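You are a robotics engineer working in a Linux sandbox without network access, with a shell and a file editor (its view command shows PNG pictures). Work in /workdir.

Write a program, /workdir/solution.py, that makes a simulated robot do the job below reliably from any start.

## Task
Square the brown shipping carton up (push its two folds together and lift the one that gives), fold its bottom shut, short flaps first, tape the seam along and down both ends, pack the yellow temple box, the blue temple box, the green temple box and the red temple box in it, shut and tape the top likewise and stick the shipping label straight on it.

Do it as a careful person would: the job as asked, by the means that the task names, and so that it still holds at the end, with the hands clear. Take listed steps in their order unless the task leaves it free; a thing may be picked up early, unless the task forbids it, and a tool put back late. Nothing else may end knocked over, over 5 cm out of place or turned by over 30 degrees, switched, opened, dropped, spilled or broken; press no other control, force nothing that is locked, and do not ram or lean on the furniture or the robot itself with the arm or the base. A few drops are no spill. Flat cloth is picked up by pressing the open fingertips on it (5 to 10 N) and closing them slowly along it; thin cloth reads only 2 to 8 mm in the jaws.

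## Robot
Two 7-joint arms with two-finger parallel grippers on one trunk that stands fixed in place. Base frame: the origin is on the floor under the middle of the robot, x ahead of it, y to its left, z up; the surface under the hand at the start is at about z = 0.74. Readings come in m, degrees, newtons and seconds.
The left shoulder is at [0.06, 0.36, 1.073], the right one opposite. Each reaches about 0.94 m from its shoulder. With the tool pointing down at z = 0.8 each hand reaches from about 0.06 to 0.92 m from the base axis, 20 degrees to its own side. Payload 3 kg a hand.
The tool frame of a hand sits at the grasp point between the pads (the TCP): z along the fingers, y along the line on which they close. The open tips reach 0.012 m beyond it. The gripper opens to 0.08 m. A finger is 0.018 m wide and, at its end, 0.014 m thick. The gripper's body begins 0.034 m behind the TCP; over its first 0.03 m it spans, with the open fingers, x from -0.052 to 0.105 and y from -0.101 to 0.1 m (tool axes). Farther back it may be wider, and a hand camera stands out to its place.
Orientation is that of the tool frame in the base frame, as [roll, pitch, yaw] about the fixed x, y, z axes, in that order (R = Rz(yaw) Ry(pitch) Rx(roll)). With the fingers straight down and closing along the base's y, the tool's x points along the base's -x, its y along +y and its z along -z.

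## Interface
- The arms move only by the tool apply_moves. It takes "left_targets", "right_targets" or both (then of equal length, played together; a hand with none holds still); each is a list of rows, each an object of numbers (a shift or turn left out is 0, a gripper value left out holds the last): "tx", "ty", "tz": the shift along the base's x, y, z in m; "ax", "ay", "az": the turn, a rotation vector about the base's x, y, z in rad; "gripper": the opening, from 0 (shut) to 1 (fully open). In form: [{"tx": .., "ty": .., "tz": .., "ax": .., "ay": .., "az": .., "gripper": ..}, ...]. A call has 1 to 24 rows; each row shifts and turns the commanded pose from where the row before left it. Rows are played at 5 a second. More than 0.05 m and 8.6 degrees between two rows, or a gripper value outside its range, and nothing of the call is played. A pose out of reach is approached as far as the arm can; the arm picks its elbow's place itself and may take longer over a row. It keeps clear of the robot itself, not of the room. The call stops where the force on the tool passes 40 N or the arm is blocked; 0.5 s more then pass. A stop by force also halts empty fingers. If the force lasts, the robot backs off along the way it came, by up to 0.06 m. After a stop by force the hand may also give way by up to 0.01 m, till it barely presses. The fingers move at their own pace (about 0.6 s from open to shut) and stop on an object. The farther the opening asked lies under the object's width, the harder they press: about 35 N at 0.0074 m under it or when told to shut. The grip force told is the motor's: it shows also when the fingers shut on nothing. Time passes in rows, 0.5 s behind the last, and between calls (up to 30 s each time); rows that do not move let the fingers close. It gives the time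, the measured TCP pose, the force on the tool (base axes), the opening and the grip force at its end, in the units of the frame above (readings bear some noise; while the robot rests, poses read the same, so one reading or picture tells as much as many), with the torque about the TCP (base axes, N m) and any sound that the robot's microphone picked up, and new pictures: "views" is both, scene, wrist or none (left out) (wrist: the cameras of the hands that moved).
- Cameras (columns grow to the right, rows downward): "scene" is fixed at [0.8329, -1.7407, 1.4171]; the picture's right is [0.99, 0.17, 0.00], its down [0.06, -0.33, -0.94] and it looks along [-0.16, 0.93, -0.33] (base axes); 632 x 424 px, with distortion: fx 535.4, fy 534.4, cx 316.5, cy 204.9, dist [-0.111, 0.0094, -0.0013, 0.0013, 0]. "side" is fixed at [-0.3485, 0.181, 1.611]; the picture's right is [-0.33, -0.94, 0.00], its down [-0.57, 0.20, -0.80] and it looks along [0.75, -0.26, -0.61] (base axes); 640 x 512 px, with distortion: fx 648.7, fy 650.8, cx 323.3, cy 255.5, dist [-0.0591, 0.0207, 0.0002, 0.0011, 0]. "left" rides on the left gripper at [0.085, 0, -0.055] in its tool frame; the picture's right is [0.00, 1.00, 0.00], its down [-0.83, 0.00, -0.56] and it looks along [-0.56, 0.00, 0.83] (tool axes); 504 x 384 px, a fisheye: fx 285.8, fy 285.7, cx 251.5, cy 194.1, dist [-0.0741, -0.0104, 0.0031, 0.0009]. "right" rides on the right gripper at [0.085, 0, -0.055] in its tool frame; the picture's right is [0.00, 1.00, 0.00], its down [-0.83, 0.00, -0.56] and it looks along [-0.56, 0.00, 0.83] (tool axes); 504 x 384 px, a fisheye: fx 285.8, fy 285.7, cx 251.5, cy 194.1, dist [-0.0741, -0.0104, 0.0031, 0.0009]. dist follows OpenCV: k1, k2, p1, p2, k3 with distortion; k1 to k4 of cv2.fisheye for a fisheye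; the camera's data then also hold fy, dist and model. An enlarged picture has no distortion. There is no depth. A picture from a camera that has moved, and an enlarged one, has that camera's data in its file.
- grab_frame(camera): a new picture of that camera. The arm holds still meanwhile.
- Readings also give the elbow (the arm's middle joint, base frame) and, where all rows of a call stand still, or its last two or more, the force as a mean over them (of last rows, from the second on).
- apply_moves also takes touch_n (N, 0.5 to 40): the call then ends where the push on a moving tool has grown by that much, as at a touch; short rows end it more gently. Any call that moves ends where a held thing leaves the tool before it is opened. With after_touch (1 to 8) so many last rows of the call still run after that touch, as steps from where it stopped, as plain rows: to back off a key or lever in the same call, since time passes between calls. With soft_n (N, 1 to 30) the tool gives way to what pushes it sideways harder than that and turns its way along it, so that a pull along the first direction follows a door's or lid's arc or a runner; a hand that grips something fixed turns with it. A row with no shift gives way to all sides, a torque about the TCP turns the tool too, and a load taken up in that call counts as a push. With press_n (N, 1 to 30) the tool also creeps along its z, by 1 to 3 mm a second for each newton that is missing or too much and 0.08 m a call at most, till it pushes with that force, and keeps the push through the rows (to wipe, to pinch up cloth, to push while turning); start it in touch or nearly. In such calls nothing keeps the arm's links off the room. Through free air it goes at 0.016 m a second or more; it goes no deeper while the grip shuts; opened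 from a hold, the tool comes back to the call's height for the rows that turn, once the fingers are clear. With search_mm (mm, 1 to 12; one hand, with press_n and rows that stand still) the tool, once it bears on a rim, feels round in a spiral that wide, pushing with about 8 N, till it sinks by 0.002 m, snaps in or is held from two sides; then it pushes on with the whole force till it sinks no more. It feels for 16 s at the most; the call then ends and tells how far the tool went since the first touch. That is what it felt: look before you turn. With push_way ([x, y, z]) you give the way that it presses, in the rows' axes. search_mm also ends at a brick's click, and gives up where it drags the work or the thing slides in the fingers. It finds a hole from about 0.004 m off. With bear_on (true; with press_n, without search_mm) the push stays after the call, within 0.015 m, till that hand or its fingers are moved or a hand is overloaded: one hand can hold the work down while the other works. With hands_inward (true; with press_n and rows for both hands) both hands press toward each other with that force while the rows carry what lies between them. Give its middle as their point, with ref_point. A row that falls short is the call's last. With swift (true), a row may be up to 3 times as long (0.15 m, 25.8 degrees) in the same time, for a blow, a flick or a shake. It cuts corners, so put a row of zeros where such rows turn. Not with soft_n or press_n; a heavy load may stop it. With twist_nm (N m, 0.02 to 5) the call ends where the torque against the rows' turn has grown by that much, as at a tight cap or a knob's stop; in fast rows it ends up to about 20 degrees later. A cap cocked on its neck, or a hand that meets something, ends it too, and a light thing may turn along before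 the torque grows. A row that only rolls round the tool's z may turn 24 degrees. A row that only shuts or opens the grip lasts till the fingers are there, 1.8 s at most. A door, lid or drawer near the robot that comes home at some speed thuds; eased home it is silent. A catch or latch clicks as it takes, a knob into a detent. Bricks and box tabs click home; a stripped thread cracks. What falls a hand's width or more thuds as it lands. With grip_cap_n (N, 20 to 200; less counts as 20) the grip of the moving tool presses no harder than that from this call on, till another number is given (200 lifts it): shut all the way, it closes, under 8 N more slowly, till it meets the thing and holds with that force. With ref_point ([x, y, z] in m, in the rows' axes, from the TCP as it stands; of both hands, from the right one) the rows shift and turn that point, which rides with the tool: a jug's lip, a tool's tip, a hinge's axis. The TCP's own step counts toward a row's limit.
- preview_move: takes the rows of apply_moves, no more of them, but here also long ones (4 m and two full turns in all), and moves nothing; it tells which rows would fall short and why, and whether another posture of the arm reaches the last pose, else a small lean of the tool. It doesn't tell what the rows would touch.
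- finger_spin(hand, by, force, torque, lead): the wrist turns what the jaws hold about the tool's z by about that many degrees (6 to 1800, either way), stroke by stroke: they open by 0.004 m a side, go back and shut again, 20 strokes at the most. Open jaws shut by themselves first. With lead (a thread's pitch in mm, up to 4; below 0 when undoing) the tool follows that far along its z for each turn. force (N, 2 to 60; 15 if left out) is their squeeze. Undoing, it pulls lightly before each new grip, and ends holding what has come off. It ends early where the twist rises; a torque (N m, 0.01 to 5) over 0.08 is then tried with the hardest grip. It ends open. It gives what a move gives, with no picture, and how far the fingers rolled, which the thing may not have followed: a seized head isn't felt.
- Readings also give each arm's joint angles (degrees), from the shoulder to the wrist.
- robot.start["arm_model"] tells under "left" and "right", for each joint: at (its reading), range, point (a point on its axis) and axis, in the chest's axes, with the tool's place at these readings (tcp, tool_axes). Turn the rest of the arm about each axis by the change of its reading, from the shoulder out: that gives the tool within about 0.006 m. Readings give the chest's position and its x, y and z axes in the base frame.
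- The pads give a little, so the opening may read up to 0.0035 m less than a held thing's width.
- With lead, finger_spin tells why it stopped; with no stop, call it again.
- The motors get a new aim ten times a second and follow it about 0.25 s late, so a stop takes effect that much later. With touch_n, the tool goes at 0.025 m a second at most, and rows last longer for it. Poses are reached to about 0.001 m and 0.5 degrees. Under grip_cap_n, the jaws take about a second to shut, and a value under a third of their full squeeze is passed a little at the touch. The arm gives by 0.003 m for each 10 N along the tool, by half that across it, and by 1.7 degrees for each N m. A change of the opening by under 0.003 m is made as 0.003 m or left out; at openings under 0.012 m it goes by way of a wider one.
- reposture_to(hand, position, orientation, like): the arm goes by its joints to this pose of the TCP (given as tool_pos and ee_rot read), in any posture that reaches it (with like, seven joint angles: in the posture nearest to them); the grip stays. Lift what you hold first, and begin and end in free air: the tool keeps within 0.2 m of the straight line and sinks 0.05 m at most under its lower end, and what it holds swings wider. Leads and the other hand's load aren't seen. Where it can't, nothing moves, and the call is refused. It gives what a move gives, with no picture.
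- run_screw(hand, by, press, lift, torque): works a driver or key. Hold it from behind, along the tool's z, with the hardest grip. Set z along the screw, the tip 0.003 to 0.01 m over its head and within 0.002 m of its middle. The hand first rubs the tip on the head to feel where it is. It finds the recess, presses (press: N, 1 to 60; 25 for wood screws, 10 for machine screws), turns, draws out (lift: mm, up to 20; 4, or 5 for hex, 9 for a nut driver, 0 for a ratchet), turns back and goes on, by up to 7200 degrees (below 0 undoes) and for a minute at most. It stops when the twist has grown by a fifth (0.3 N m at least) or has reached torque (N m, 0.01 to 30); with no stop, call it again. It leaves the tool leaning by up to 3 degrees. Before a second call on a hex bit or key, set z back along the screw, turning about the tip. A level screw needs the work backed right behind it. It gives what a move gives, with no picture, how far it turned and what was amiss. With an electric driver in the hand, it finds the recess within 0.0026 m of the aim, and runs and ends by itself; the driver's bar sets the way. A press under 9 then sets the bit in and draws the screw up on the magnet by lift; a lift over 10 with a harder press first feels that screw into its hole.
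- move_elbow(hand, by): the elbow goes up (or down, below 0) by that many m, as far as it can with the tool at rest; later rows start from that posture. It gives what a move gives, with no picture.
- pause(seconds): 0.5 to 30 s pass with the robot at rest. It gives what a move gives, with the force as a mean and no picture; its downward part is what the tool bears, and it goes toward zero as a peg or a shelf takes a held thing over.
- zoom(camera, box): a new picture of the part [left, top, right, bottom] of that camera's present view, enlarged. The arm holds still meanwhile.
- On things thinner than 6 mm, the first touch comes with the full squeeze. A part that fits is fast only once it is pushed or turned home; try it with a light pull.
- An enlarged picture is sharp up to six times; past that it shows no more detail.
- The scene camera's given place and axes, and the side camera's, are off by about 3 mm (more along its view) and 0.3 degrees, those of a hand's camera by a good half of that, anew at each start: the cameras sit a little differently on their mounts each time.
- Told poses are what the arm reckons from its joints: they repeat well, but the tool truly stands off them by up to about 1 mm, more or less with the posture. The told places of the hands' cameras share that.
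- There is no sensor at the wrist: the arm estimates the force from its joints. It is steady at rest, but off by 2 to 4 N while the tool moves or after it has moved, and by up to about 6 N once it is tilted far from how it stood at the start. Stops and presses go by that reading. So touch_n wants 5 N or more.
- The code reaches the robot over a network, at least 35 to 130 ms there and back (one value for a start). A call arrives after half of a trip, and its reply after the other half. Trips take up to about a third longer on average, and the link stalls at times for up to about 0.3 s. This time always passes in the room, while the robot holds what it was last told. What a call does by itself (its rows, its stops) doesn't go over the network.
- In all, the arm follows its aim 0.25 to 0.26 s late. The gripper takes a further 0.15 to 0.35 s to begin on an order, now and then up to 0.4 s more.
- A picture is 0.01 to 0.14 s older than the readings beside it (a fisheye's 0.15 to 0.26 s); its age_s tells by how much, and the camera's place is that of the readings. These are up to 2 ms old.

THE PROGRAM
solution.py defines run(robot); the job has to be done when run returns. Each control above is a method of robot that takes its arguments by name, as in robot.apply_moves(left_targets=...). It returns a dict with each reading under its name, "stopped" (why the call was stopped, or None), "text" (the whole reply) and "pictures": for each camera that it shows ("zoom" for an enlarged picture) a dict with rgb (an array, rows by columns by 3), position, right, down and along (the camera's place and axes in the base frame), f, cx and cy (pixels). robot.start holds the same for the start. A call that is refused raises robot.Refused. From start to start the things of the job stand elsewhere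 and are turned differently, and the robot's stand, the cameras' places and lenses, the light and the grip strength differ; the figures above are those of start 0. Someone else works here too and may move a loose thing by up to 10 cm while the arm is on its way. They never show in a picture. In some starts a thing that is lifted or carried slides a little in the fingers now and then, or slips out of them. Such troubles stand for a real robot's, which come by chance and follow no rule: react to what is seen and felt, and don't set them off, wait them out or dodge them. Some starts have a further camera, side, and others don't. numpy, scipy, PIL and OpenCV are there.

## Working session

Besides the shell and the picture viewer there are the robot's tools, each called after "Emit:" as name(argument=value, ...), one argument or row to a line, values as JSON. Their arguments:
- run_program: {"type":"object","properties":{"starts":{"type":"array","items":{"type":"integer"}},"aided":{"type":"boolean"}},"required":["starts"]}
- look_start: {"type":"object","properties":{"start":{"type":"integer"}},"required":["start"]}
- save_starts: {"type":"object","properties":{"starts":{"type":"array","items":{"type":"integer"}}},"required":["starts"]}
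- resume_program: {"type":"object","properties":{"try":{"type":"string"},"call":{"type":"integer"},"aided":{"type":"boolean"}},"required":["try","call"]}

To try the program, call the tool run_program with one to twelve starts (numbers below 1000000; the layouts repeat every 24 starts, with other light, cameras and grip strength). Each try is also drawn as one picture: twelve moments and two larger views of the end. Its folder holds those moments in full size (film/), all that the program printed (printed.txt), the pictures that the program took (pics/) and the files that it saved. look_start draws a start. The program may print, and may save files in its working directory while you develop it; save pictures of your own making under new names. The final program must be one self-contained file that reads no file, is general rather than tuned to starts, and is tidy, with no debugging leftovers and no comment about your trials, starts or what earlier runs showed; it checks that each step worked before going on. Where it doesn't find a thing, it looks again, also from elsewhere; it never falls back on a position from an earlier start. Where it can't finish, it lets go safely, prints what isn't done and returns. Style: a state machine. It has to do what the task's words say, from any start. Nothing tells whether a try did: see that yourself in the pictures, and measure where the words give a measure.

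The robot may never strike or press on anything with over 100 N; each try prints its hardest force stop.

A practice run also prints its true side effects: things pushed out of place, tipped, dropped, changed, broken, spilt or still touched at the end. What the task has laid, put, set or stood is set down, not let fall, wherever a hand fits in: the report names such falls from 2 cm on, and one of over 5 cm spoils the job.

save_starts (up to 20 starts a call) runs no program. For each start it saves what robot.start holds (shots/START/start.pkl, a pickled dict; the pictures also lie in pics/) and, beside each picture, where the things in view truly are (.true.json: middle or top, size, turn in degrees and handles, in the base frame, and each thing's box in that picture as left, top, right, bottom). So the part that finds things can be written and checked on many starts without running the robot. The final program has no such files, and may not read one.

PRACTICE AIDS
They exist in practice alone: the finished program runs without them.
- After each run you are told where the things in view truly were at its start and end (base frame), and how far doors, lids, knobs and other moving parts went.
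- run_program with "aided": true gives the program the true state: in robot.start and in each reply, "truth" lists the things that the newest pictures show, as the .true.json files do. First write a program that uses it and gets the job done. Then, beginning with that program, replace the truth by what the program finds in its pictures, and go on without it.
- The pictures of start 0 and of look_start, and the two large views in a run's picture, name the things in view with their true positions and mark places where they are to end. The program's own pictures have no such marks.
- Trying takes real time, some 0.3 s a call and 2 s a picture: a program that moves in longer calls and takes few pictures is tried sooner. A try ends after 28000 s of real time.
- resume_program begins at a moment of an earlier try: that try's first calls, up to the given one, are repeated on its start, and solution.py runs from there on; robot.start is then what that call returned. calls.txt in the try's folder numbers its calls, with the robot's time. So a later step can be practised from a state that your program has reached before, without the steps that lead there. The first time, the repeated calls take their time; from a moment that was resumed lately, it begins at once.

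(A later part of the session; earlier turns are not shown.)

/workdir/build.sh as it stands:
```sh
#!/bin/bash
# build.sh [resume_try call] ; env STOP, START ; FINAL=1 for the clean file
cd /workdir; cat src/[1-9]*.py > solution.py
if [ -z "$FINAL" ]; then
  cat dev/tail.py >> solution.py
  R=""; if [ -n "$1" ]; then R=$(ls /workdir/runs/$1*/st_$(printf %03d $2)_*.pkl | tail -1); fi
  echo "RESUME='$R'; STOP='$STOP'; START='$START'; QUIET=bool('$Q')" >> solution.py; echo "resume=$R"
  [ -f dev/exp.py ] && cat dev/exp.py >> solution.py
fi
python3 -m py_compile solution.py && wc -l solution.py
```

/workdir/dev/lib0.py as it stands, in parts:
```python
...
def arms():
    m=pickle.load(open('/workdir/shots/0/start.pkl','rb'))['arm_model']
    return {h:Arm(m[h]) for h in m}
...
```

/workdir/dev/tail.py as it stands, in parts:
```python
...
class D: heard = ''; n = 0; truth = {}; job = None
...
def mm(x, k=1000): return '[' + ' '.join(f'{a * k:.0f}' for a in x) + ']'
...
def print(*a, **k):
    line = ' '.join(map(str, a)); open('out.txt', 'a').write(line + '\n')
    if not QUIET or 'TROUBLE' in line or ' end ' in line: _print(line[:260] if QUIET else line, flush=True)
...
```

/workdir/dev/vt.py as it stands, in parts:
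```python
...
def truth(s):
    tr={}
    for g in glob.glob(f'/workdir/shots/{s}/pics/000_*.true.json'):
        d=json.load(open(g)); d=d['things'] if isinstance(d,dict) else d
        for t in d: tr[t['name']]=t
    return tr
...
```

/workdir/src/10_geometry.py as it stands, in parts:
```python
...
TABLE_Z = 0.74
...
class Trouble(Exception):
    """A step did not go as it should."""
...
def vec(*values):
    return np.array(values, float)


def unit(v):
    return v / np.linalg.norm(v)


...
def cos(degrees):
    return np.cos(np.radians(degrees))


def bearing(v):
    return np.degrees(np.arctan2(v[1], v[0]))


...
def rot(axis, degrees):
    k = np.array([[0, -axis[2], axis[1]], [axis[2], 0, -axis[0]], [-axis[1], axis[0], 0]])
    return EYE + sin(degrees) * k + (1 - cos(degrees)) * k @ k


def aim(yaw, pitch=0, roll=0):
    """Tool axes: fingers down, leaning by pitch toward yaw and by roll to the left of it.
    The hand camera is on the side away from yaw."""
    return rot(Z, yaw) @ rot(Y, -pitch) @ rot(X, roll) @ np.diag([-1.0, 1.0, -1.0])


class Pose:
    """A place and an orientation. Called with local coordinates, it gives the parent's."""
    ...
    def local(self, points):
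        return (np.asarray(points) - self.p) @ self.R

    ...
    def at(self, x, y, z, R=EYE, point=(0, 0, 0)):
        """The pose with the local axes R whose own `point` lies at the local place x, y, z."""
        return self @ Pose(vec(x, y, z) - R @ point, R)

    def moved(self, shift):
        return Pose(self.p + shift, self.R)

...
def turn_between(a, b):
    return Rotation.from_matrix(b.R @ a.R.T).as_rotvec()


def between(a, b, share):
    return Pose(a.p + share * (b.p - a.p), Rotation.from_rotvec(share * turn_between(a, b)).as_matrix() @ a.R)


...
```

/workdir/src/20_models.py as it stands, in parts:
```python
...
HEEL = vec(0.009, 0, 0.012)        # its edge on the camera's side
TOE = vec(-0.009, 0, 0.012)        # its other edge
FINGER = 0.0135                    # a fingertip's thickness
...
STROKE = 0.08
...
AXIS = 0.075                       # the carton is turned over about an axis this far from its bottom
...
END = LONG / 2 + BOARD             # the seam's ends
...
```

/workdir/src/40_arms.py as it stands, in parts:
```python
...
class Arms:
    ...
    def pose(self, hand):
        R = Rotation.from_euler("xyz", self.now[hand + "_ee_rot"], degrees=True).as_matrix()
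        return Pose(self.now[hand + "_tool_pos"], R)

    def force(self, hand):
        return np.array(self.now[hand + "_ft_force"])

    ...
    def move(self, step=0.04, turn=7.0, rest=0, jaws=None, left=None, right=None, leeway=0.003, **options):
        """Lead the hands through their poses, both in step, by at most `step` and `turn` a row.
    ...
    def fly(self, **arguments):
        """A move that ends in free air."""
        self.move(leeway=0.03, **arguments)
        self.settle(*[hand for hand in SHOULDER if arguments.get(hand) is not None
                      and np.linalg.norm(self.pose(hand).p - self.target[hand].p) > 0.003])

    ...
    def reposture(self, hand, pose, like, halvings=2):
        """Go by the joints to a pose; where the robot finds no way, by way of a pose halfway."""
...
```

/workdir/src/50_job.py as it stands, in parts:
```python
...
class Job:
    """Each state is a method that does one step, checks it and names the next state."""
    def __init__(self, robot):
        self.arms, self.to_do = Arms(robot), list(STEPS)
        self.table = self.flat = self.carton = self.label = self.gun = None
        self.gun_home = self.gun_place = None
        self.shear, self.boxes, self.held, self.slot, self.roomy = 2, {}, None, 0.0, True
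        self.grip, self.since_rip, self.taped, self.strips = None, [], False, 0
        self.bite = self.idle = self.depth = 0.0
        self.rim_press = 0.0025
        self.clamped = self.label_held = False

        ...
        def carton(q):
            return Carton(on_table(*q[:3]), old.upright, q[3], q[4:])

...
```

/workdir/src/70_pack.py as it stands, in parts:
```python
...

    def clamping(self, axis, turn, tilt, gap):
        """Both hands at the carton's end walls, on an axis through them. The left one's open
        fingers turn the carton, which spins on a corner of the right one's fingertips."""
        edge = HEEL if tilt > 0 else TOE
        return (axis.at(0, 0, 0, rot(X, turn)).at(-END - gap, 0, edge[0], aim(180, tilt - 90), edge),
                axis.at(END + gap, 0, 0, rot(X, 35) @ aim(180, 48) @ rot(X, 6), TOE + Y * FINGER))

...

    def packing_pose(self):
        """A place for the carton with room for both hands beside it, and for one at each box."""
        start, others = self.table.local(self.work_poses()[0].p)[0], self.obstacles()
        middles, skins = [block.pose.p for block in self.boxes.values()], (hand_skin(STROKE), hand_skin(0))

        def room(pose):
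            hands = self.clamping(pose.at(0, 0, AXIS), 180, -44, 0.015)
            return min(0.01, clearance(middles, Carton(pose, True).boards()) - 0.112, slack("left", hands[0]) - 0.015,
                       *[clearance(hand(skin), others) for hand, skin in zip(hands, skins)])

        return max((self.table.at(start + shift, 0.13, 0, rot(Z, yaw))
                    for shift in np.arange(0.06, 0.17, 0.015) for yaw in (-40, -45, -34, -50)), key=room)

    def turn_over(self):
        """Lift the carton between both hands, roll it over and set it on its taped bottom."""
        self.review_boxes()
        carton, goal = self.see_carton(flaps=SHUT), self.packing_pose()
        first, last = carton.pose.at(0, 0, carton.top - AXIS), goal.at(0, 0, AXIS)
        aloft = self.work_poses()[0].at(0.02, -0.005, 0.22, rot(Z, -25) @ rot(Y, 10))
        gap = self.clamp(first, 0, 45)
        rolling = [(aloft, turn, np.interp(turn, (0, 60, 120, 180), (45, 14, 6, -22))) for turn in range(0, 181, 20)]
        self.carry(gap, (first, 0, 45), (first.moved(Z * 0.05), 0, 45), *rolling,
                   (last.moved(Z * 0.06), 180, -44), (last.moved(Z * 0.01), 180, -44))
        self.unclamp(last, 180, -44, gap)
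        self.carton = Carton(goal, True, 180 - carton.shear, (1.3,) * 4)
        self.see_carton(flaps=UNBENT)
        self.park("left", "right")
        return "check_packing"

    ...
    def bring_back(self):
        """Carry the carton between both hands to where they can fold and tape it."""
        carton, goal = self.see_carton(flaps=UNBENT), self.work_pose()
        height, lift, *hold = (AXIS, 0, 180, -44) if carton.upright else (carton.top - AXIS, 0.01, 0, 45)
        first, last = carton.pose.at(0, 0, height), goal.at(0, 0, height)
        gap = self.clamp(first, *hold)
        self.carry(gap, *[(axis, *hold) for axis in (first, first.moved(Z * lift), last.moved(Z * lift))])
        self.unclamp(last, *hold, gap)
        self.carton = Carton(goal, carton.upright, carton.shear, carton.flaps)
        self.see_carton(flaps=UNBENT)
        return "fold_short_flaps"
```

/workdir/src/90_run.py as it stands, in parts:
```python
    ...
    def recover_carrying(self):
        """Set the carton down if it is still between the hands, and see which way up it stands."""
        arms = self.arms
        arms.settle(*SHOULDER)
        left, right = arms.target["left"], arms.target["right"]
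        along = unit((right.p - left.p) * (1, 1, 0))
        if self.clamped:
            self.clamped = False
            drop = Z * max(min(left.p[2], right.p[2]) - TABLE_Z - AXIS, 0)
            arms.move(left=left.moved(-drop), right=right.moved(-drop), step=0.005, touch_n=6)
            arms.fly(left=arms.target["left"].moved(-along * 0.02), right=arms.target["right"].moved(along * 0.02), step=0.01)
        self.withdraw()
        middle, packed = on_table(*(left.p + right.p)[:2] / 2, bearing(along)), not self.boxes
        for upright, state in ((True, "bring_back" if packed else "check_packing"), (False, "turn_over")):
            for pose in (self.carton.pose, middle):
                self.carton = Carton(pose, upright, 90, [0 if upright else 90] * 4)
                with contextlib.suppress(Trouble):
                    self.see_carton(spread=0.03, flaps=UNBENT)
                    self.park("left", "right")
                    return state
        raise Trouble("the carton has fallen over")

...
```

```bash
cd /workdir; cat > dev/exp.py <<'EOF'
def carry(self, gap, *stations):
    path = []; info = []
    for (a, *before), (b, *after) in zip(stations, stations[1:]):
        angles = np.subtract(after, before)
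        count = int(max(np.linalg.norm(b.p - a.p) / 0.014, (np.degrees(np.linalg.norm(turn_between(a, b))) + np.hypot(*angles)) / 5)) + 1
        path += [self.clamping(between(a, b, i / count), *(before + angles * i / count), gap) for i in range(1, count + 1)]
        info += [(between(a, b, i / count), *(before + angles * i / count)) for i in range(1, count + 1)]
    for k in range(0, len(path), 6):
        left, right = map(list, zip(*path[k:k + 6])); self.arms.move(left=left, right=right)
        A, turn, tilt = info[min(k + 5, len(path) - 1)]; B = A.at(0, 0, 0, rot(X, turn)); a = self.arms; o = ''
        for n in ('carton', 'carton back wall', 'carton left wall', 'carton right wall'):
            t = D.truth.get(n)
            if t and t['n'] == D.n: o += f" {n[7:8] or 'F'}{mm(B.local(t['centre']))}"
        print(f"{D.n} turn{turn:.0f} tilt{tilt:.0f} L{mm(a.force('left') @ A.R, 1)} R{mm(a.force('right') @ A.R, 1)} ML{mm(np.array(a.now['left_moment']) @ A.R, 100)} MR{mm(np.array(a.now['right_moment']) @ A.R, 100)} gap{gap*1000:.0f}" + o)
Job.carry = carry
EOF
STOP=check_packing ./build.sh 085_start128 179
```

```text
resume=/workdir/runs/085_start128/st_179_turn_over.pkl
2096 solution.py
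```

Emit:
resume_program(
  try="085_start128",
  call=179,
  aided=true,
)

```text
start 128: the program ran to its end; ended at 420 s after 32 calls; force stops 0; side effects: none; picture: runs/086_start128/film.png
truly, at the start (base frame, m): brown shipping carton middle [0.645, -0.239, 0.742], turned -45.0 degrees; yellow temple box middle [0.457, -0.165, 0.757], turned 47.0 degrees; brown shipping carton inside top [0.613, -0.271, 0.828], turned -45.0 degrees; blue temple box middle [0.378, -0.091, 0.757], turned 20.0 degrees; green temple box middle [0.564, -0.059, 0.757], turned 46.0 degrees; red temple box middle [0.507, -0.002, 0.757], turned 43.0 degrees; shipping label middle [0.634, 0.069, 0.815], turned -45.0 degrees; label feeder middle [0.653, 0.087, 0.777], turned -45.0 degrees; brown shipping carton left bottom flap middle [0.556, -0.278, 0.749], turned to 0.0 degrees (shut 90.0, open 0.0); brown shipping carton front bottom flap middle [0.579, -0.305, 0.742], turned to 0.0 degrees (shut 90.0, open 0.0); brown shipping carton left wall middle [0.62, -0.214, 0.749], turned to 2.0 degrees (shut 90.0, open 0.0); brown shipping carton back bottom flap middle [0.699, -0.425, 0.752], turned to 0.0 degrees (shut 90.0, open 0.0); brown shipping carton right bottom flap middle [0.726, -0.448, 0.745], turned to -0.0 degrees (shut 90.0, open 0.0); brown shipping carton back wall middle [0.765, -0.359, 0.752], turned to 178.0 degrees (shut 90.0, open 0.0); brown shipping carton left top flap middle [0.684, -0.151, 0.749], turned to 0.0 degrees (shut 90.0, open 0.0); brown shipping carton front top flap middle [0.711, -0.173, 0.742], turned to 0.0 degrees (shut 90.0, open 0.0)
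truly, at the end (base frame, m): brown shipping carton middle [0.762, -0.325, 0.792], turned -81.0 degrees; yellow temple box middle [0.457, -0.165, 0.757], turned 47.0 degrees; brown shipping carton inside top [0.677, -0.339, 0.748], turned -81.0 degrees; blue temple box middle [0.378, -0.091, 0.757], turned 20.0 degrees; green temple box middle [0.564, -0.059, 0.757], turned 46.0 degrees; red temple box middle [0.507, -0.002, 0.757], turned 43.0 degrees; shipping label middle [0.634, 0.069, 0.815], turned -45.0 degrees; brown shipping carton back top flap middle [0.593, -0.359, 0.886], turned to 1.2 degrees (shut 90.0, open 0.0); brown shipping carton right top flap middle [0.697, -0.462, 0.882], turned to -0.1 degrees (shut 90.0, open 0.0); brown shipping carton back wall middle [0.592, -0.359, 0.792], turned to 92.2 degrees (shut 90.0, open 0.0); brown shipping carton right wall middle [0.697, -0.462, 0.792], turned to 87.8 degrees (shut 90.0, open 0.0); brown shipping carton front top flap middle [0.762, -0.325, 0.886], turned to 0.9 degrees (shut 90.0, open 0.0); brown shipping carton left top flap middle [0.657, -0.222, 0.882], turned to -0.3 degrees (shut 90.0, open 0.0); brown shipping carton right bottom flap middle [0.689, -0.42, 0.746], turned to 89.8 degrees (shut 90.0, open 0.0); brown shipping carton back bottom flap middle [0.635, -0.352, 0.742], turned to 90.1 degrees (shut 90.0, open 0.0)
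truly, parts that move: brown shipping carton left bottom flap turns from 90 (shut) to 0 (open) degrees: 0 at the start, -0.2 to 130.9 on the way, 89.8 at the end; brown shipping carton front bottom flap turns from 90 (shut) to 0 (open) degrees: 0 at the start, -1.4 to 90.3 on the way, 90.1 at the end; brown shipping carton left wall turns from 90 (shut) to 0 (open) degrees: 2 at the start, 2 to 132.2 on the way, 87.8 at the end; brown shipping carton back bottom flap turns from 90 (shut) to 0 (open) degrees: 0 at the start, -5 to 90.3 on the way, 90.1 at the end; brown shipping carton right bottom flap turns from 90 (shut) to 0 (open) degrees: -0 at the start, -0.1 to 131.9 on the way, 89.8 at the end; brown shipping carton back wall turns from 90 (shut) to 0 (open) degrees: 178 at the start, 47.8 to 178 on the way, 92.2 at the end; brown shipping carton left top flap turns from 90 (shut) to 0 (open) degrees: 0 at the start, -0.5 to 0 on the way, -0.3 at the end; brown shipping carton front top flap turns from 90 (shut) to 0 (open) degrees: 0 at the start, -0.3 to 1.2 on the way, 0.9 at the end
179 turn_over t=355 real=0
  184 see d[-1 0] y-52.8 sh87 fl[90 90 90 90] s0.83 err[-2 1] -0.2 Kb90 Fb90 Lb90 Lw88 Rb90 
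193 turn0 tilt45 L[-8 -1 -0] R[9 4 -2] ML[2 19 -52] MR[-7 12 19] gap-3 F[-1 -85 23] b[5 88 19] l[-120 2 20] r[123 1 22]
194 turn4 tilt43 L[-6 -1 -1] R[5 2 -3] ML[-14 23 -46] MR[2 -7 4] gap-3 F[-2 -82 31] b[4 90 8] l[-121 4 15] r[123 5 22]
195 turn28 tilt31 L[-7 0 -1] R[6 1 -3] ML[-7 28 -24] MR[4 -2 -3] gap-3 F[-3 -72 45] b[4 86 -26] l[-121 4 -1] r[121 11 20]
196 turn52 tilt18 L[-8 2 0] R[7 1 -2] ML[-22 12 -23] MR[-3 -3 -1] gap-3 F[-3 -73 45] b[3 85 -27] l[-121 2 -1] r[121 11 18]
197 turn76 tilt12 L[-8 1 -1] R[7 1 -2] ML[-20 20 -2] MR[2 -7 -5] gap-3 F[-3 -73 44] b[3 85 -28] l[-122 1 -0] r[122 10 16]
198 turn100 tilt9 L[-7 1 0] R[6 1 -2] ML[-26 31 -12] MR[3 -6 -7] gap-3 F[-3 -75 43] b[2 83 -29] l[-121 -0 -1] r[122 8 15]
199 turn124 tilt4 L[-9 1 -1] R[6 1 -2] ML[-13 14 -7] MR[1 -8 -5] gap-3 F[-2 -76 44] b[2 82 -29] l[-121 -1 1] r[121 6 14]
200 turn148 tilt-7 L[-5 1 -0] R[6 -1 -3] ML[-15 32 13] MR[0 19 -3] gap-3 F[-4 -78 43] b[2 81 -28] l[-123 -2 2] r[121 5 14]
201 turn172 tilt-18 L[-4 2 -0] R[5 -1 -3] ML[-18 20 1] MR[5 14 7] gap-3 F[-3 -80 43] b[2 81 -23] l[-123 -1 4] r[121 4 15]
202 turn180 tilt-31 L[-6 2 1] R[5 0 -2] ML[-17 28 -13] MR[-16 -0 26] gap-3 F[-2 -83 37] b[1 83 -13] l[-122 -3 8] r[121 3 15]
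203 turn180 tilt-44 L[-5 2 0] R[4 -0 -3] ML[-25 9 -9] MR[9 4 -12] gap-3 F[-1 -85 34] b[1 84 -8] l[-121 -5 11] r[122 3 15]
204 turn180 tilt-44 L[-5 0 0] R[4 1 1] ML[-9 26 8] MR[-8 -5 13] gap-3 F[-0 -86 33] b[1 84 -6] l[-121 -5 13] r[122 3 15]
  209 see d[0 6] y-80.7 sh93 fl[1 1 1 1] s0.70 err[-0 -1] -0.3 Kb90 Lw88 Rb90 
211 end check_packing real=60 ['pack the boxes', 'fold its top', 'tape its top', 'put the tape gun back', 'stick the label on straight'] {}
```

```bash
cd /workdir; python3 - <<'EOF'
p='src/70_pack.py'; s=open(p).read()
a=s.index('    def clamping('); b=s.index('    def packing_pose')
s=s[:a]+'''    def clamping(self, axis, turn, tilt, gap=None):
        """Both hands at the carton's end walls, on an axis through them. The left one's open
        fingers turn the carton, which spins on a corner of the right one's fingertips."""
        edge, out = HEEL if tilt > 0 else TOE, END + (self.gap if gap is None else gap)
        return (axis.at(0, 0, 0, rot(X, turn)).at(-out, 0, edge[0], rot(Z, self.skew) @ aim(180, tilt - 90), edge),
                axis.at(out, 0, 0, rot(X, 35) @ aim(180, 48) @ rot(X, 6), TOE + Y * FINGER))

    def clamp(self, axis, turn, tilt):
        """Bring both hands into their postures over the carton's ends, and close in on the end
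        walls till they hold firmly and both left fingers bear alike."""
        arms, along, upright = self.arms, axis.R[:, 0], self.carton.upright
        self.gap, self.skew = -0.001, (self.carton.shear - 90) * cos(turn)
        left, right = self.clamping(axis.moved(Z * (0.17 if upright else 0.12)), turn, tilt, 0.045 if upright else 0.03)
        if not upright:
            arms.fly(left=Pose(left.p + Z * 0.08 - along * 0.05, aim(axis.yaw + 60, 10)))
        arms.fly(left=arms.target["left"], jaws={"left": STROKE, "right": 0},
                 right=Pose(right.p + Z * 0.08 + along * 0.05, aim(axis.yaw + 150, 10)))
        arms.reposture("right", right, (-45, 40, 35, 98, 35, 72, -162))
        arms.reposture("left", left, (45, 35, -10, 100, 70, 35, -100) if upright else (45, 18, 0, 118, 88, 8, 85))

        def load():
            return vec((arms.force("right") - arms.force("left")) @ along / 2, arms.now["left_moment"][2] * cos(turn))

        left, right = self.clamping(axis, turn, tilt, 0.012)
        arms.move(left=left, right=right, step=0.025, rest=1)
        free = load()
        for _ in range(14):
            left, right = self.clamping(axis, turn, tilt)
            arms.move(left=left, right=right, step=0.004)
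            squeeze, twist = load() - free
            print(f"    {D.n} gap{self.gap*1000:.0f} skew{self.skew:.1f} squeeze{squeeze:.1f} twist{twist:.2f}")
            if squeeze > 10.5 and abs(twist) < 0.25:
                self.clamped = True
                return
            self.gap -= 0.001 * (squeeze <= 10.5)
            self.skew += 2 * twist * (squeeze > 4 and abs(twist) > 0.2)
        raise Trouble("the carton is not between the hands")

    def carry(self, *stations):
        """Lead the clamped carton through stations: its axis, its turn and the left hand's tilt."""
        path = []
        for (a, *before), (b, *after) in zip(stations, stations[1:]):
            angles = np.subtract(after, before)
            count = int(max(np.linalg.norm(b.p - a.p) / 0.014, (np.degrees(np.linalg.norm(turn_between(a, b))) + np.hypot(*angles)) / 5)) + 1
            path += [self.clamping(between(a, b, i / count), *(before + angles * i / count)) for i in range(1, count + 1)]
        left, right = map(list, zip(*path))
        self.arms.move(left=left, right=right)

    def unclamp(self, drop):
        """Lower the carton till it stands, and draw the hands back from it."""
        arms, self.clamped = self.arms, False
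        arms.move(**{hand: pose.moved(-Z * drop) for hand, pose in arms.target.items()}, step=0.004, touch_n=10)
        left, right = arms.target["left"], arms.target["right"]
        along = unit((right.p - left.p) * (1, 1, 0))
        for out, up, step in ((0.025, 0.005, 0.005), (0.05, 0.17, 0.04)):
            arms.fly(left=left.moved(Z * up - along * out), right=right.moved(Z * up + along * out), step=step)

'''+s[b:]
s=s.replace('''        gap = self.clamp(first, 0, 45)
''','''        self.clamp(first, 0, 45)
''').replace('self.carry(gap, (first, 0, 45)','self.carry((first, 0, 45)').replace('self.unclamp(last, 180, -44, gap)','self.unclamp(0.011)')
s=s.replace('''        gap = self.clamp(first, *hold)
        self.carry(gap, *[''','''        self.clamp(first, *hold)
        self.carry(*[''').replace('self.unclamp(last, *hold, gap)','self.unclamp(lift + 0.001)')
open(p,'w').write(s)
p='src/90_run.py'; s=open(p).read()
s=s.replace('''        along = unit((right.p - left.p) * (1, 1, 0))
        if self.clamped:
            self.clamped = False
            drop = Z * max(min(left.p[2], right.p[2]) - TABLE_Z - AXIS, 0)
            arms.move(left=left.moved(-drop), right=right.moved(-drop), step=0.005, touch_n=6)
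            arms.fly(left=arms.target["left"].moved(-along * 0.02), right=arms.target["right"].moved(along * 0.02), step=0.01)
''','''        if self.clamped:
            self.unclamp(max(min(left.p[2], right.p[2]) - TABLE_Z - AXIS, 0))
''').replace("bearing(along)), not self.boxes","bearing(right.p - left.p)), not self.boxes")
open(p,'w').write(s)
p='src/50_job.py'; s=open(p).read()
s=s.replace('''        self.rim_press = 0.0025
''','''        self.rim_press, self.gap, self.skew = 0.0025, 0.0, 0.0
''')
open(p,'w').write(s)
p='dev/exp.py'; s=open(p).read()
s=s.replace('def carry(self, gap, *stations)','def carry(self, *stations)').replace('(before + angles * i / count), gap)','(before + angles * i / count))').replace(' gap{gap*1000:.0f}','')
open(p,'w').write(s)
EOF
STOP=check_packing ./build.sh 085_start128 179
```

```text
resume=/workdir/runs/085_start128/st_179_turn_over.pkl
2101 solution.py
```

Emit:
resume_program(
  try="085_start128",
  call=179,
  aided=true,
)

```text
start 128: the program ran to its end; ended at 419 s after 35 calls; force stops 0; side effects: none; picture: runs/087_start128/film.png
truly, at the start (base frame, m): brown shipping carton middle [0.645, -0.239, 0.742], turned -45.0 degrees; yellow temple box middle [0.457, -0.165, 0.757], turned 47.0 degrees; brown shipping carton inside top [0.613, -0.271, 0.828], turned -45.0 degrees; blue temple box middle [0.378, -0.091, 0.757], turned 20.0 degrees; green temple box middle [0.564, -0.059, 0.757], turned 46.0 degrees; red temple box middle [0.507, -0.002, 0.757], turned 43.0 degrees; shipping label middle [0.634, 0.069, 0.815], turned -45.0 degrees; label feeder middle [0.653, 0.087, 0.777], turned -45.0 degrees; brown shipping carton left bottom flap middle [0.556, -0.278, 0.749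], turned to 0.0 degrees (shut 90.0, open 0.0); brown shipping carton front bottom flap middle [0.579, -0.305, 0.742], turned to 0.0 degrees (shut 90.0, open 0.0); brown shipping carton left wall middle [0.62, -0.214, 0.749], turned to 2.0 degrees (shut 90.0, open 0.0); brown shipping carton back bottom flap middle [0.699, -0.425, 0.752], turned to 0.0 degrees (shut 90.0, open 0.0); brown shipping carton right bottom flap middle [0.726, -0.448, 0.745], turned to -0.0 degrees (shut 90.0, open 0.0); brown shipping carton back wall middle [0.765, -0.359, 0.752], turned to 178.0 degrees (shut 90.0, open 0.0); brown shipping carton left top flap middle [0.684, -0.151, 0.749], turned to 0.0 degrees (shut 90.0, open 0.0); brown shipping carton front top flap middle [0.711, -0.173, 0.742], turned to 0.0 degrees (shut 90.0, open 0.0)
truly, at the end (base frame, m): brown shipping carton middle [0.759, -0.323, 0.792], turned -78.0 degrees; yellow temple box middle [0.457, -0.165, 0.757], turned 47.0 degrees; brown shipping carton inside top [0.674, -0.34, 0.748], turned -78.0 degrees; blue temple box middle [0.378, -0.091, 0.757], turned 20.0 degrees; green temple box middle [0.564, -0.059, 0.757], turned 46.0 degrees; red temple box middle [0.507, -0.002, 0.757], turned 43.0 degrees; shipping label middle [0.634, 0.069, 0.815], turned -45.0 degrees; brown shipping carton back top flap middle [0.591, -0.364, 0.886], turned to 1.2 degrees (shut 90.0, open 0.0); brown shipping carton right top flap middle [0.699, -0.463, 0.882], turned to 0.0 degrees (shut 90.0, open 0.0); brown shipping carton back wall middle [0.59, -0.364, 0.792], turned to 92.2 degrees (shut 90.0, open 0.0); brown shipping carton right wall middle [0.699, -0.463, 0.792], turned to 87.8 degrees (shut 90.0, open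 0.0); brown shipping carton front top flap middle [0.758, -0.323, 0.886], turned to 1.0 degrees (shut 90.0, open 0.0); brown shipping carton left top flap middle [0.649, -0.224, 0.882], turned to -0.3 degrees (shut 90.0, open 0.0); brown shipping carton back bottom flap middle [0.632, -0.355, 0.742], turned to 90.0 degrees (shut 90.0, open 0.0); brown shipping carton right bottom flap middle [0.689, -0.421, 0.746], turned to 89.8 degrees (shut 90.0, open 0.0)
truly, parts that move: brown shipping carton left bottom flap turns from 90 (shut) to 0 (open) degrees: 0 at the start, 0 to 89.9 on the way, 89.8 at the end; brown shipping carton front bottom flap turns from 90 (shut) to 0 (open) degrees: 0 at the start, 0 to 90.2 on the way, 90.1 at the end; brown shipping carton left wall turns from 90 (shut) to 0 (open) degrees: 2 at the start, 2 to 87.8 on the way, 87.8 at the end; brown shipping carton back bottom flap turns from 90 (shut) to 0 (open) degrees: 0 at the start, 0 to 90.2 on the way, 90 at the end; brown shipping carton right bottom flap turns from 90 (shut) to 0 (open) degrees: -0 at the start, -0 to 89.9 on the way, 89.8 at the end; brown shipping carton back wall turns from 90 (shut) to 0 (open) degrees: 178 at the start, 92.2 to 178 on the way, 92.2 at the end; brown shipping carton left top flap turns from 90 (shut) to 0 (open) degrees: 0 at the start, -0.4 to 0 on the way, -0.3 at the end; brown shipping carton front top flap turns from 90 (shut) to 0 (open) degrees: 0 at the start, 0 to 1.1 on the way, 1 at the end
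179 turn_over t=355 real=0
  184 see d[-1 1] y-52.6 sh87 fl[90 90 90 90] s0.82 err[-2 0] -0.4 Kb90 Fb90 Lb90 Lw88 Rb90 
    190 gap-1 skew-2.9 squeeze3.1 twist-0.18
    191 gap-2 skew-2.9 squeeze5.3 twist-0.01
    192 gap-3 skew-2.9 squeeze9.3 twist-0.16
    193 gap-4 skew-2.9 squeeze9.3 twist-0.20
    194 gap-5 skew-2.9 squeeze11.1 twist-0.20
195 turn0 tilt45 L[-12 1 -1] R[12 2 -3] ML[5 8 -28] MR[10 19 24] F[-3 -87 23] b[6 86 23] l[-120 2 22] r[123 -2 23]
196 turn4 tilt43 L[-10 1 -1] R[10 3 -3] ML[-17 6 -39] MR[-18 -5 28] F[-3 -85 23] b[6 88 24] l[-120 3 23] r[123 -0 24]
197 turn28 tilt31 L[-10 1 -0] R[11 2 -2] ML[-33 17 -27] MR[-5 4 23] F[-3 -85 21] b[5 89 23] l[-121 3 22] r[123 1 22]
198 turn52 tilt18 L[-9 1 0] R[9 2 -3] ML[-10 20 -1] MR[9 -11 11] F[-3 -86 20] b[4 87 21] l[-121 1 21] r[123 0 20]
199 turn76 tilt12 L[-10 -0 -0] R[9 3 -4] ML[-14 -2 -0] MR[-2 -9 35] F[-3 -87 20] b[5 87 21] l[-121 1 21] r[123 -0 19]
200 turn100 tilt9 L[-11 -0 0] R[9 2 -5] ML[-14 -19 -7] MR[8 3 6] F[-3 -88 19] b[4 86 21] l[-121 -0 22] r[123 -2 18]
201 turn124 tilt4 L[-11 0 0] R[10 3 -5] ML[-23 -2 -46] MR[23 -0 16] F[-2 -87 32] b[4 86 14] l[-120 0 27] r[124 -0 19]
202 turn148 tilt-7 L[-11 -1 1] R[10 1 -5] ML[-19 -13 -35] MR[12 12 -13] F[-0 -84 38] b[5 87 11] l[-119 2 31] r[124 0 19]
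203 turn172 tilt-18 L[-10 -0 -0] R[8 2 -3] ML[-11 8 -40] MR[-11 -5 17] F[-1 -83 42] b[6 87 9] l[-119 3 33] r[124 1 19]
204 turn180 tilt-31 L[-10 1 1] R[10 1 -2] ML[-16 18 -35] MR[-7 -4 14] F[1 -83 43] b[6 88 9] l[-118 3 34] r[125 2 19]
205 turn180 tilt-44 L[-10 -0 2] R[8 2 -3] ML[-18 23 -28] MR[-1 8 5] F[0 -83 44] b[6 88 9] l[-119 4 34] r[124 2 18]
206 turn180 tilt-44 L[-8 -1 1] R[9 2 -3] ML[-11 35 -31] MR[13 10 16] F[-2 -88 28] b[6 85 18] l[-120 -1 27] r[124 -2 19]
  212 see d[1 3] y-78.6 sh92 fl[1 1 1 1] s0.70 err[-1 0] 0.6 Kb90 Lw88 Rb90 
214 end check_packing real=59 ['pack the boxes', 'fold its top', 'tape its top', 'put the tape gun back', 'stick the label on straight'] {}
```

```bash
cd /workdir; python3 - <<'EOF'
p='dev/exp.py'
open(p,'w').write('''
def carry(self, *stations):
    info = []
    for (a, *before), (b, *after) in zip(stations, stations[1:]):
        angles = np.subtract(after, before)
        count = int(max(np.linalg.norm(b.p - a.p) / 0.014, (np.degrees(np.linalg.norm(turn_between(a, b))) + np.hypot(*angles)) / 5)) + 1
        info += [(between(a, b, i / count), *(before + angles * i / count)) for i in range(1, count + 1)]
    for k in range(0, len(info), 6):
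        left, right = map(list, zip(*[self.clamping(*s) for s in info[k:k + 6]])); self.arms.move(left=left, right=right)
        A, turn, tilt = info[min(k + 5, len(info) - 1)]; B = A.at(0, 0, 0, rot(X, turn)); a = self.arms; o = ''
        for n in ('carton', 'carton left wall', 'carton right wall'):
            t = D.truth.get(n)
            if t and t['n'] == D.n: o += f" {n[7:8] or 'F'}{mm(B.local(t['centre']))}"
        twist = np.array(a.now['left_moment']) @ B.R[:, 2]; give = np.degrees(turn_between(a.target['left'], a.pose('left'))) @ B.R[:, 2]
        print(f"{D.n} turn{turn:.0f} tilt{tilt:.0f} N{(a.force('right') - a.force('left')) @ A.R[:, 0] / 2:.1f} twist{twist:.2f} give{give:.2f} skew{self.skew:.1f}" + o)
        self.skew += 1.5 * twist
Job.carry = carry
''')
p='src/70_pack.py'; s=open(p).read()
s=s.replace('10.5','14').replace('''twist{twist:.2f}")''','''twist{twist:.2f} give{np.degrees(turn_between(arms.target['left'], arms.pose('left')))[2]:.2f} free{free}")''')
open(p,'w').write(s)
EOF
STOP=check_packing ./build.sh 085_start128 179
```

```text
resume=/workdir/runs/085_start128/st_179_turn_over.pkl
2103 solution.py
```

Emit:
resume_program(
  try="085_start128",
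  call=179,
  aided=true,
)

```text
start 128: the program ran to its end; ended at 421 s after 37 calls; force stops 0; side effects: none; picture: runs/088_start128/film.png
truly, at the start (base frame, m): brown shipping carton middle [0.645, -0.239, 0.742], turned -45.0 degrees; yellow temple box middle [0.457, -0.165, 0.757], turned 47.0 degrees; brown shipping carton inside top [0.613, -0.271, 0.828], turned -45.0 degrees; blue temple box middle [0.378, -0.091, 0.757], turned 20.0 degrees; green temple box middle [0.564, -0.059, 0.757], turned 46.0 degrees; red temple box middle [0.507, -0.002, 0.757], turned 43.0 degrees; shipping label middle [0.634, 0.069, 0.815], turned -45.0 degrees; label feeder middle [0.653, 0.087, 0.777], turned -45.0 degrees; brown shipping carton left bottom flap middle [0.556, -0.278, 0.749], turned to 0.0 degrees (shut 90.0, open 0.0); brown shipping carton front bottom flap middle [0.579, -0.305, 0.742], turned to 0.0 degrees (shut 90.0, open 0.0); brown shipping carton left wall middle [0.62, -0.214, 0.749], turned to 2.0 degrees (shut 90.0, open 0.0); brown shipping carton back bottom flap middle [0.699, -0.425, 0.752], turned to 0.0 degrees (shut 90.0, open 0.0); brown shipping carton right bottom flap middle [0.726, -0.448, 0.745], turned to -0.0 degrees (shut 90.0, open 0.0); brown shipping carton back wall middle [0.765, -0.359, 0.752], turned to 178.0 degrees (shut 90.0, open 0.0); brown shipping carton left top flap middle [0.684, -0.151, 0.749], turned to 0.0 degrees (shut 90.0, open 0.0); brown shipping carton front top flap middle [0.711, -0.173, 0.742], turned to 0.0 degrees (shut 90.0, open 0.0)
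truly, at the end (base frame, m): brown shipping carton middle [0.759, -0.323, 0.792], turned -78.0 degrees; yellow temple box middle [0.457, -0.165, 0.757], turned 47.0 degrees; brown shipping carton inside top [0.674, -0.34, 0.748], turned -78.0 degrees; blue temple box middle [0.378, -0.091, 0.757], turned 20.0 degrees; green temple box middle [0.564, -0.059, 0.757], turned 46.0 degrees; red temple box middle [0.507, -0.002, 0.757], turned 43.0 degrees; shipping label middle [0.634, 0.069, 0.815], turned -45.0 degrees; brown shipping carton back top flap middle [0.592, -0.364, 0.886], turned to 1.2 degrees (shut 90.0, open 0.0); brown shipping carton right top flap middle [0.7, -0.463, 0.882], turned to -0.0 degrees (shut 90.0, open 0.0); brown shipping carton back wall middle [0.591, -0.364, 0.792], turned to 92.2 degrees (shut 90.0, open 0.0); brown shipping carton right wall middle [0.699, -0.463, 0.792], turned to 87.8 degrees (shut 90.0, open 0.0); brown shipping carton front top flap middle [0.759, -0.323, 0.886], turned to 1.0 degrees (shut 90.0, open 0.0); brown shipping carton left top flap middle [0.651, -0.224, 0.882], turned to -0.3 degrees (shut 90.0, open 0.0); brown shipping carton back bottom flap middle [0.633, -0.355, 0.742], turned to 90.0 degrees (shut 90.0, open 0.0); brown shipping carton right bottom flap middle [0.689, -0.421, 0.746], turned to 89.8 degrees (shut 90.0, open 0.0)
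truly, parts that move: brown shipping carton left bottom flap turns from 90 (shut) to 0 (open) degrees: 0 at the start, 0 to 89.9 on the way, 89.8 at the end; brown shipping carton front bottom flap turns from 90 (shut) to 0 (open) degrees: 0 at the start, 0 to 90.2 on the way, 90.1 at the end; brown shipping carton left wall turns from 90 (shut) to 0 (open) degrees: 2 at the start, 2 to 87.8 on the way, 87.8 at the end; brown shipping carton back bottom flap turns from 90 (shut) to 0 (open) degrees: 0 at the start, 0 to 90.2 on the way, 90 at the end; brown shipping carton right bottom flap turns from 90 (shut) to 0 (open) degrees: -0 at the start, -0 to 89.9 on the way, 89.8 at the end; brown shipping carton back wall turns from 90 (shut) to 0 (open) degrees: 178 at the start, 92.2 to 178 on the way, 92.2 at the end; brown shipping carton left top flap turns from 90 (shut) to 0 (open) degrees: 0 at the start, -0.4 to 0 on the way, -0.3 at the end; brown shipping carton front top flap turns from 90 (shut) to 0 (open) degrees: 0 at the start, 0 to 1.1 on the way, 1 at the end
179 turn_over t=355 real=0
  184 see d[-1 0] y-52.4 sh87 fl[90 90 91 90] s0.82 err[-2 1] -0.6 Kb90 Fb90 Lb90 Lw88 Rb90 
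    190 gap-1 skew-2.9 squeeze2.2 twist0.06 give0.12 free[ 0.015 -0.09 ]
    191 gap-2 skew-2.9 squeeze5.2 twist0.07 give0.05 free[ 0.015 -0.09 ]
    192 gap-3 skew-2.9 squeeze7.2 twist-0.04 give-0.05 free[ 0.015 -0.09 ]
    193 gap-4 skew-2.9 squeeze9.1 twist-0.02 give-0.05 free[ 0.015 -0.09 ]
    194 gap-5 skew-2.9 squeeze12.2 twist-0.01 give-0.05 free[ 0.015 -0.09 ]
    195 gap-6 skew-2.9 squeeze13.2 twist-0.08 give-0.15 free[ 0.015 -0.09 ]
    196 gap-7 skew-2.9 squeeze15.0 twist-0.13 give-0.25 free[ 0.015 -0.09 ]
197 turn0 tilt45 N16.7 twist-0.38 give-0.30 skew-2.9 F[-3 -87 23] l[-119 2 21] r[124 -3 24]
198 turn4 tilt43 N14.9 twist-0.32 give0.10 skew-3.4 F[-4 -85 24] l[-121 4 24] r[123 -0 24]
199 turn28 tilt31 N13.6 twist-0.14 give0.75 skew-3.9 F[-3 -84 21] l[-121 4 22] r[123 0 21]
200 turn52 tilt18 N11.9 twist0.02 give0.81 skew-4.1 F[-4 -85 19] l[-121 3 21] r[122 -1 18]
201 turn76 tilt12 N12.7 twist0.10 give0.84 skew-4.1 F[-3 -87 19] l[-120 1 21] r[123 -2 17]
202 turn100 tilt9 N13.1 twist0.19 give0.95 skew-3.9 F[-2 -85 32] l[-119 2 27] r[123 -1 17]
203 turn124 tilt4 N14.3 twist0.10 give0.81 skew-3.6 F[-1 -85 33] l[-119 1 29] r[124 -0 17]
204 turn148 tilt-7 N13.0 twist0.43 give0.56 skew-3.5 F[-1 -85 39] l[-119 2 31] r[124 -1 17]
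205 turn172 tilt-18 N12.9 twist0.40 give0.01 skew-2.9 F[-0 -85 39] l[-119 2 32] r[125 0 17]
206 turn180 tilt-31 N12.3 twist0.11 give-0.35 skew-2.3 F[1 -85 40] l[-118 1 32] r[125 -0 18]
207 turn180 tilt-44 N12.6 twist0.12 give-0.28 skew-2.1 F[1 -85 40] l[-118 2 33] r[124 1 17]
208 turn180 tilt-44 N11.6 twist0.21 give0.05 skew-1.9 F[0 -89 27] l[-120 -3 27] r[125 -1 17]
  214 see d[1 4] y-78.4 sh92 fl[1 1 1 1] s0.71 err[-1 -1] 0.4 Kb90 Lw88 Rb90 
216 end check_packing real=61 ['pack the boxes', 'fold its top', 'tape its top', 'put the tape gun back', 'stick the label on straight'] {}
```

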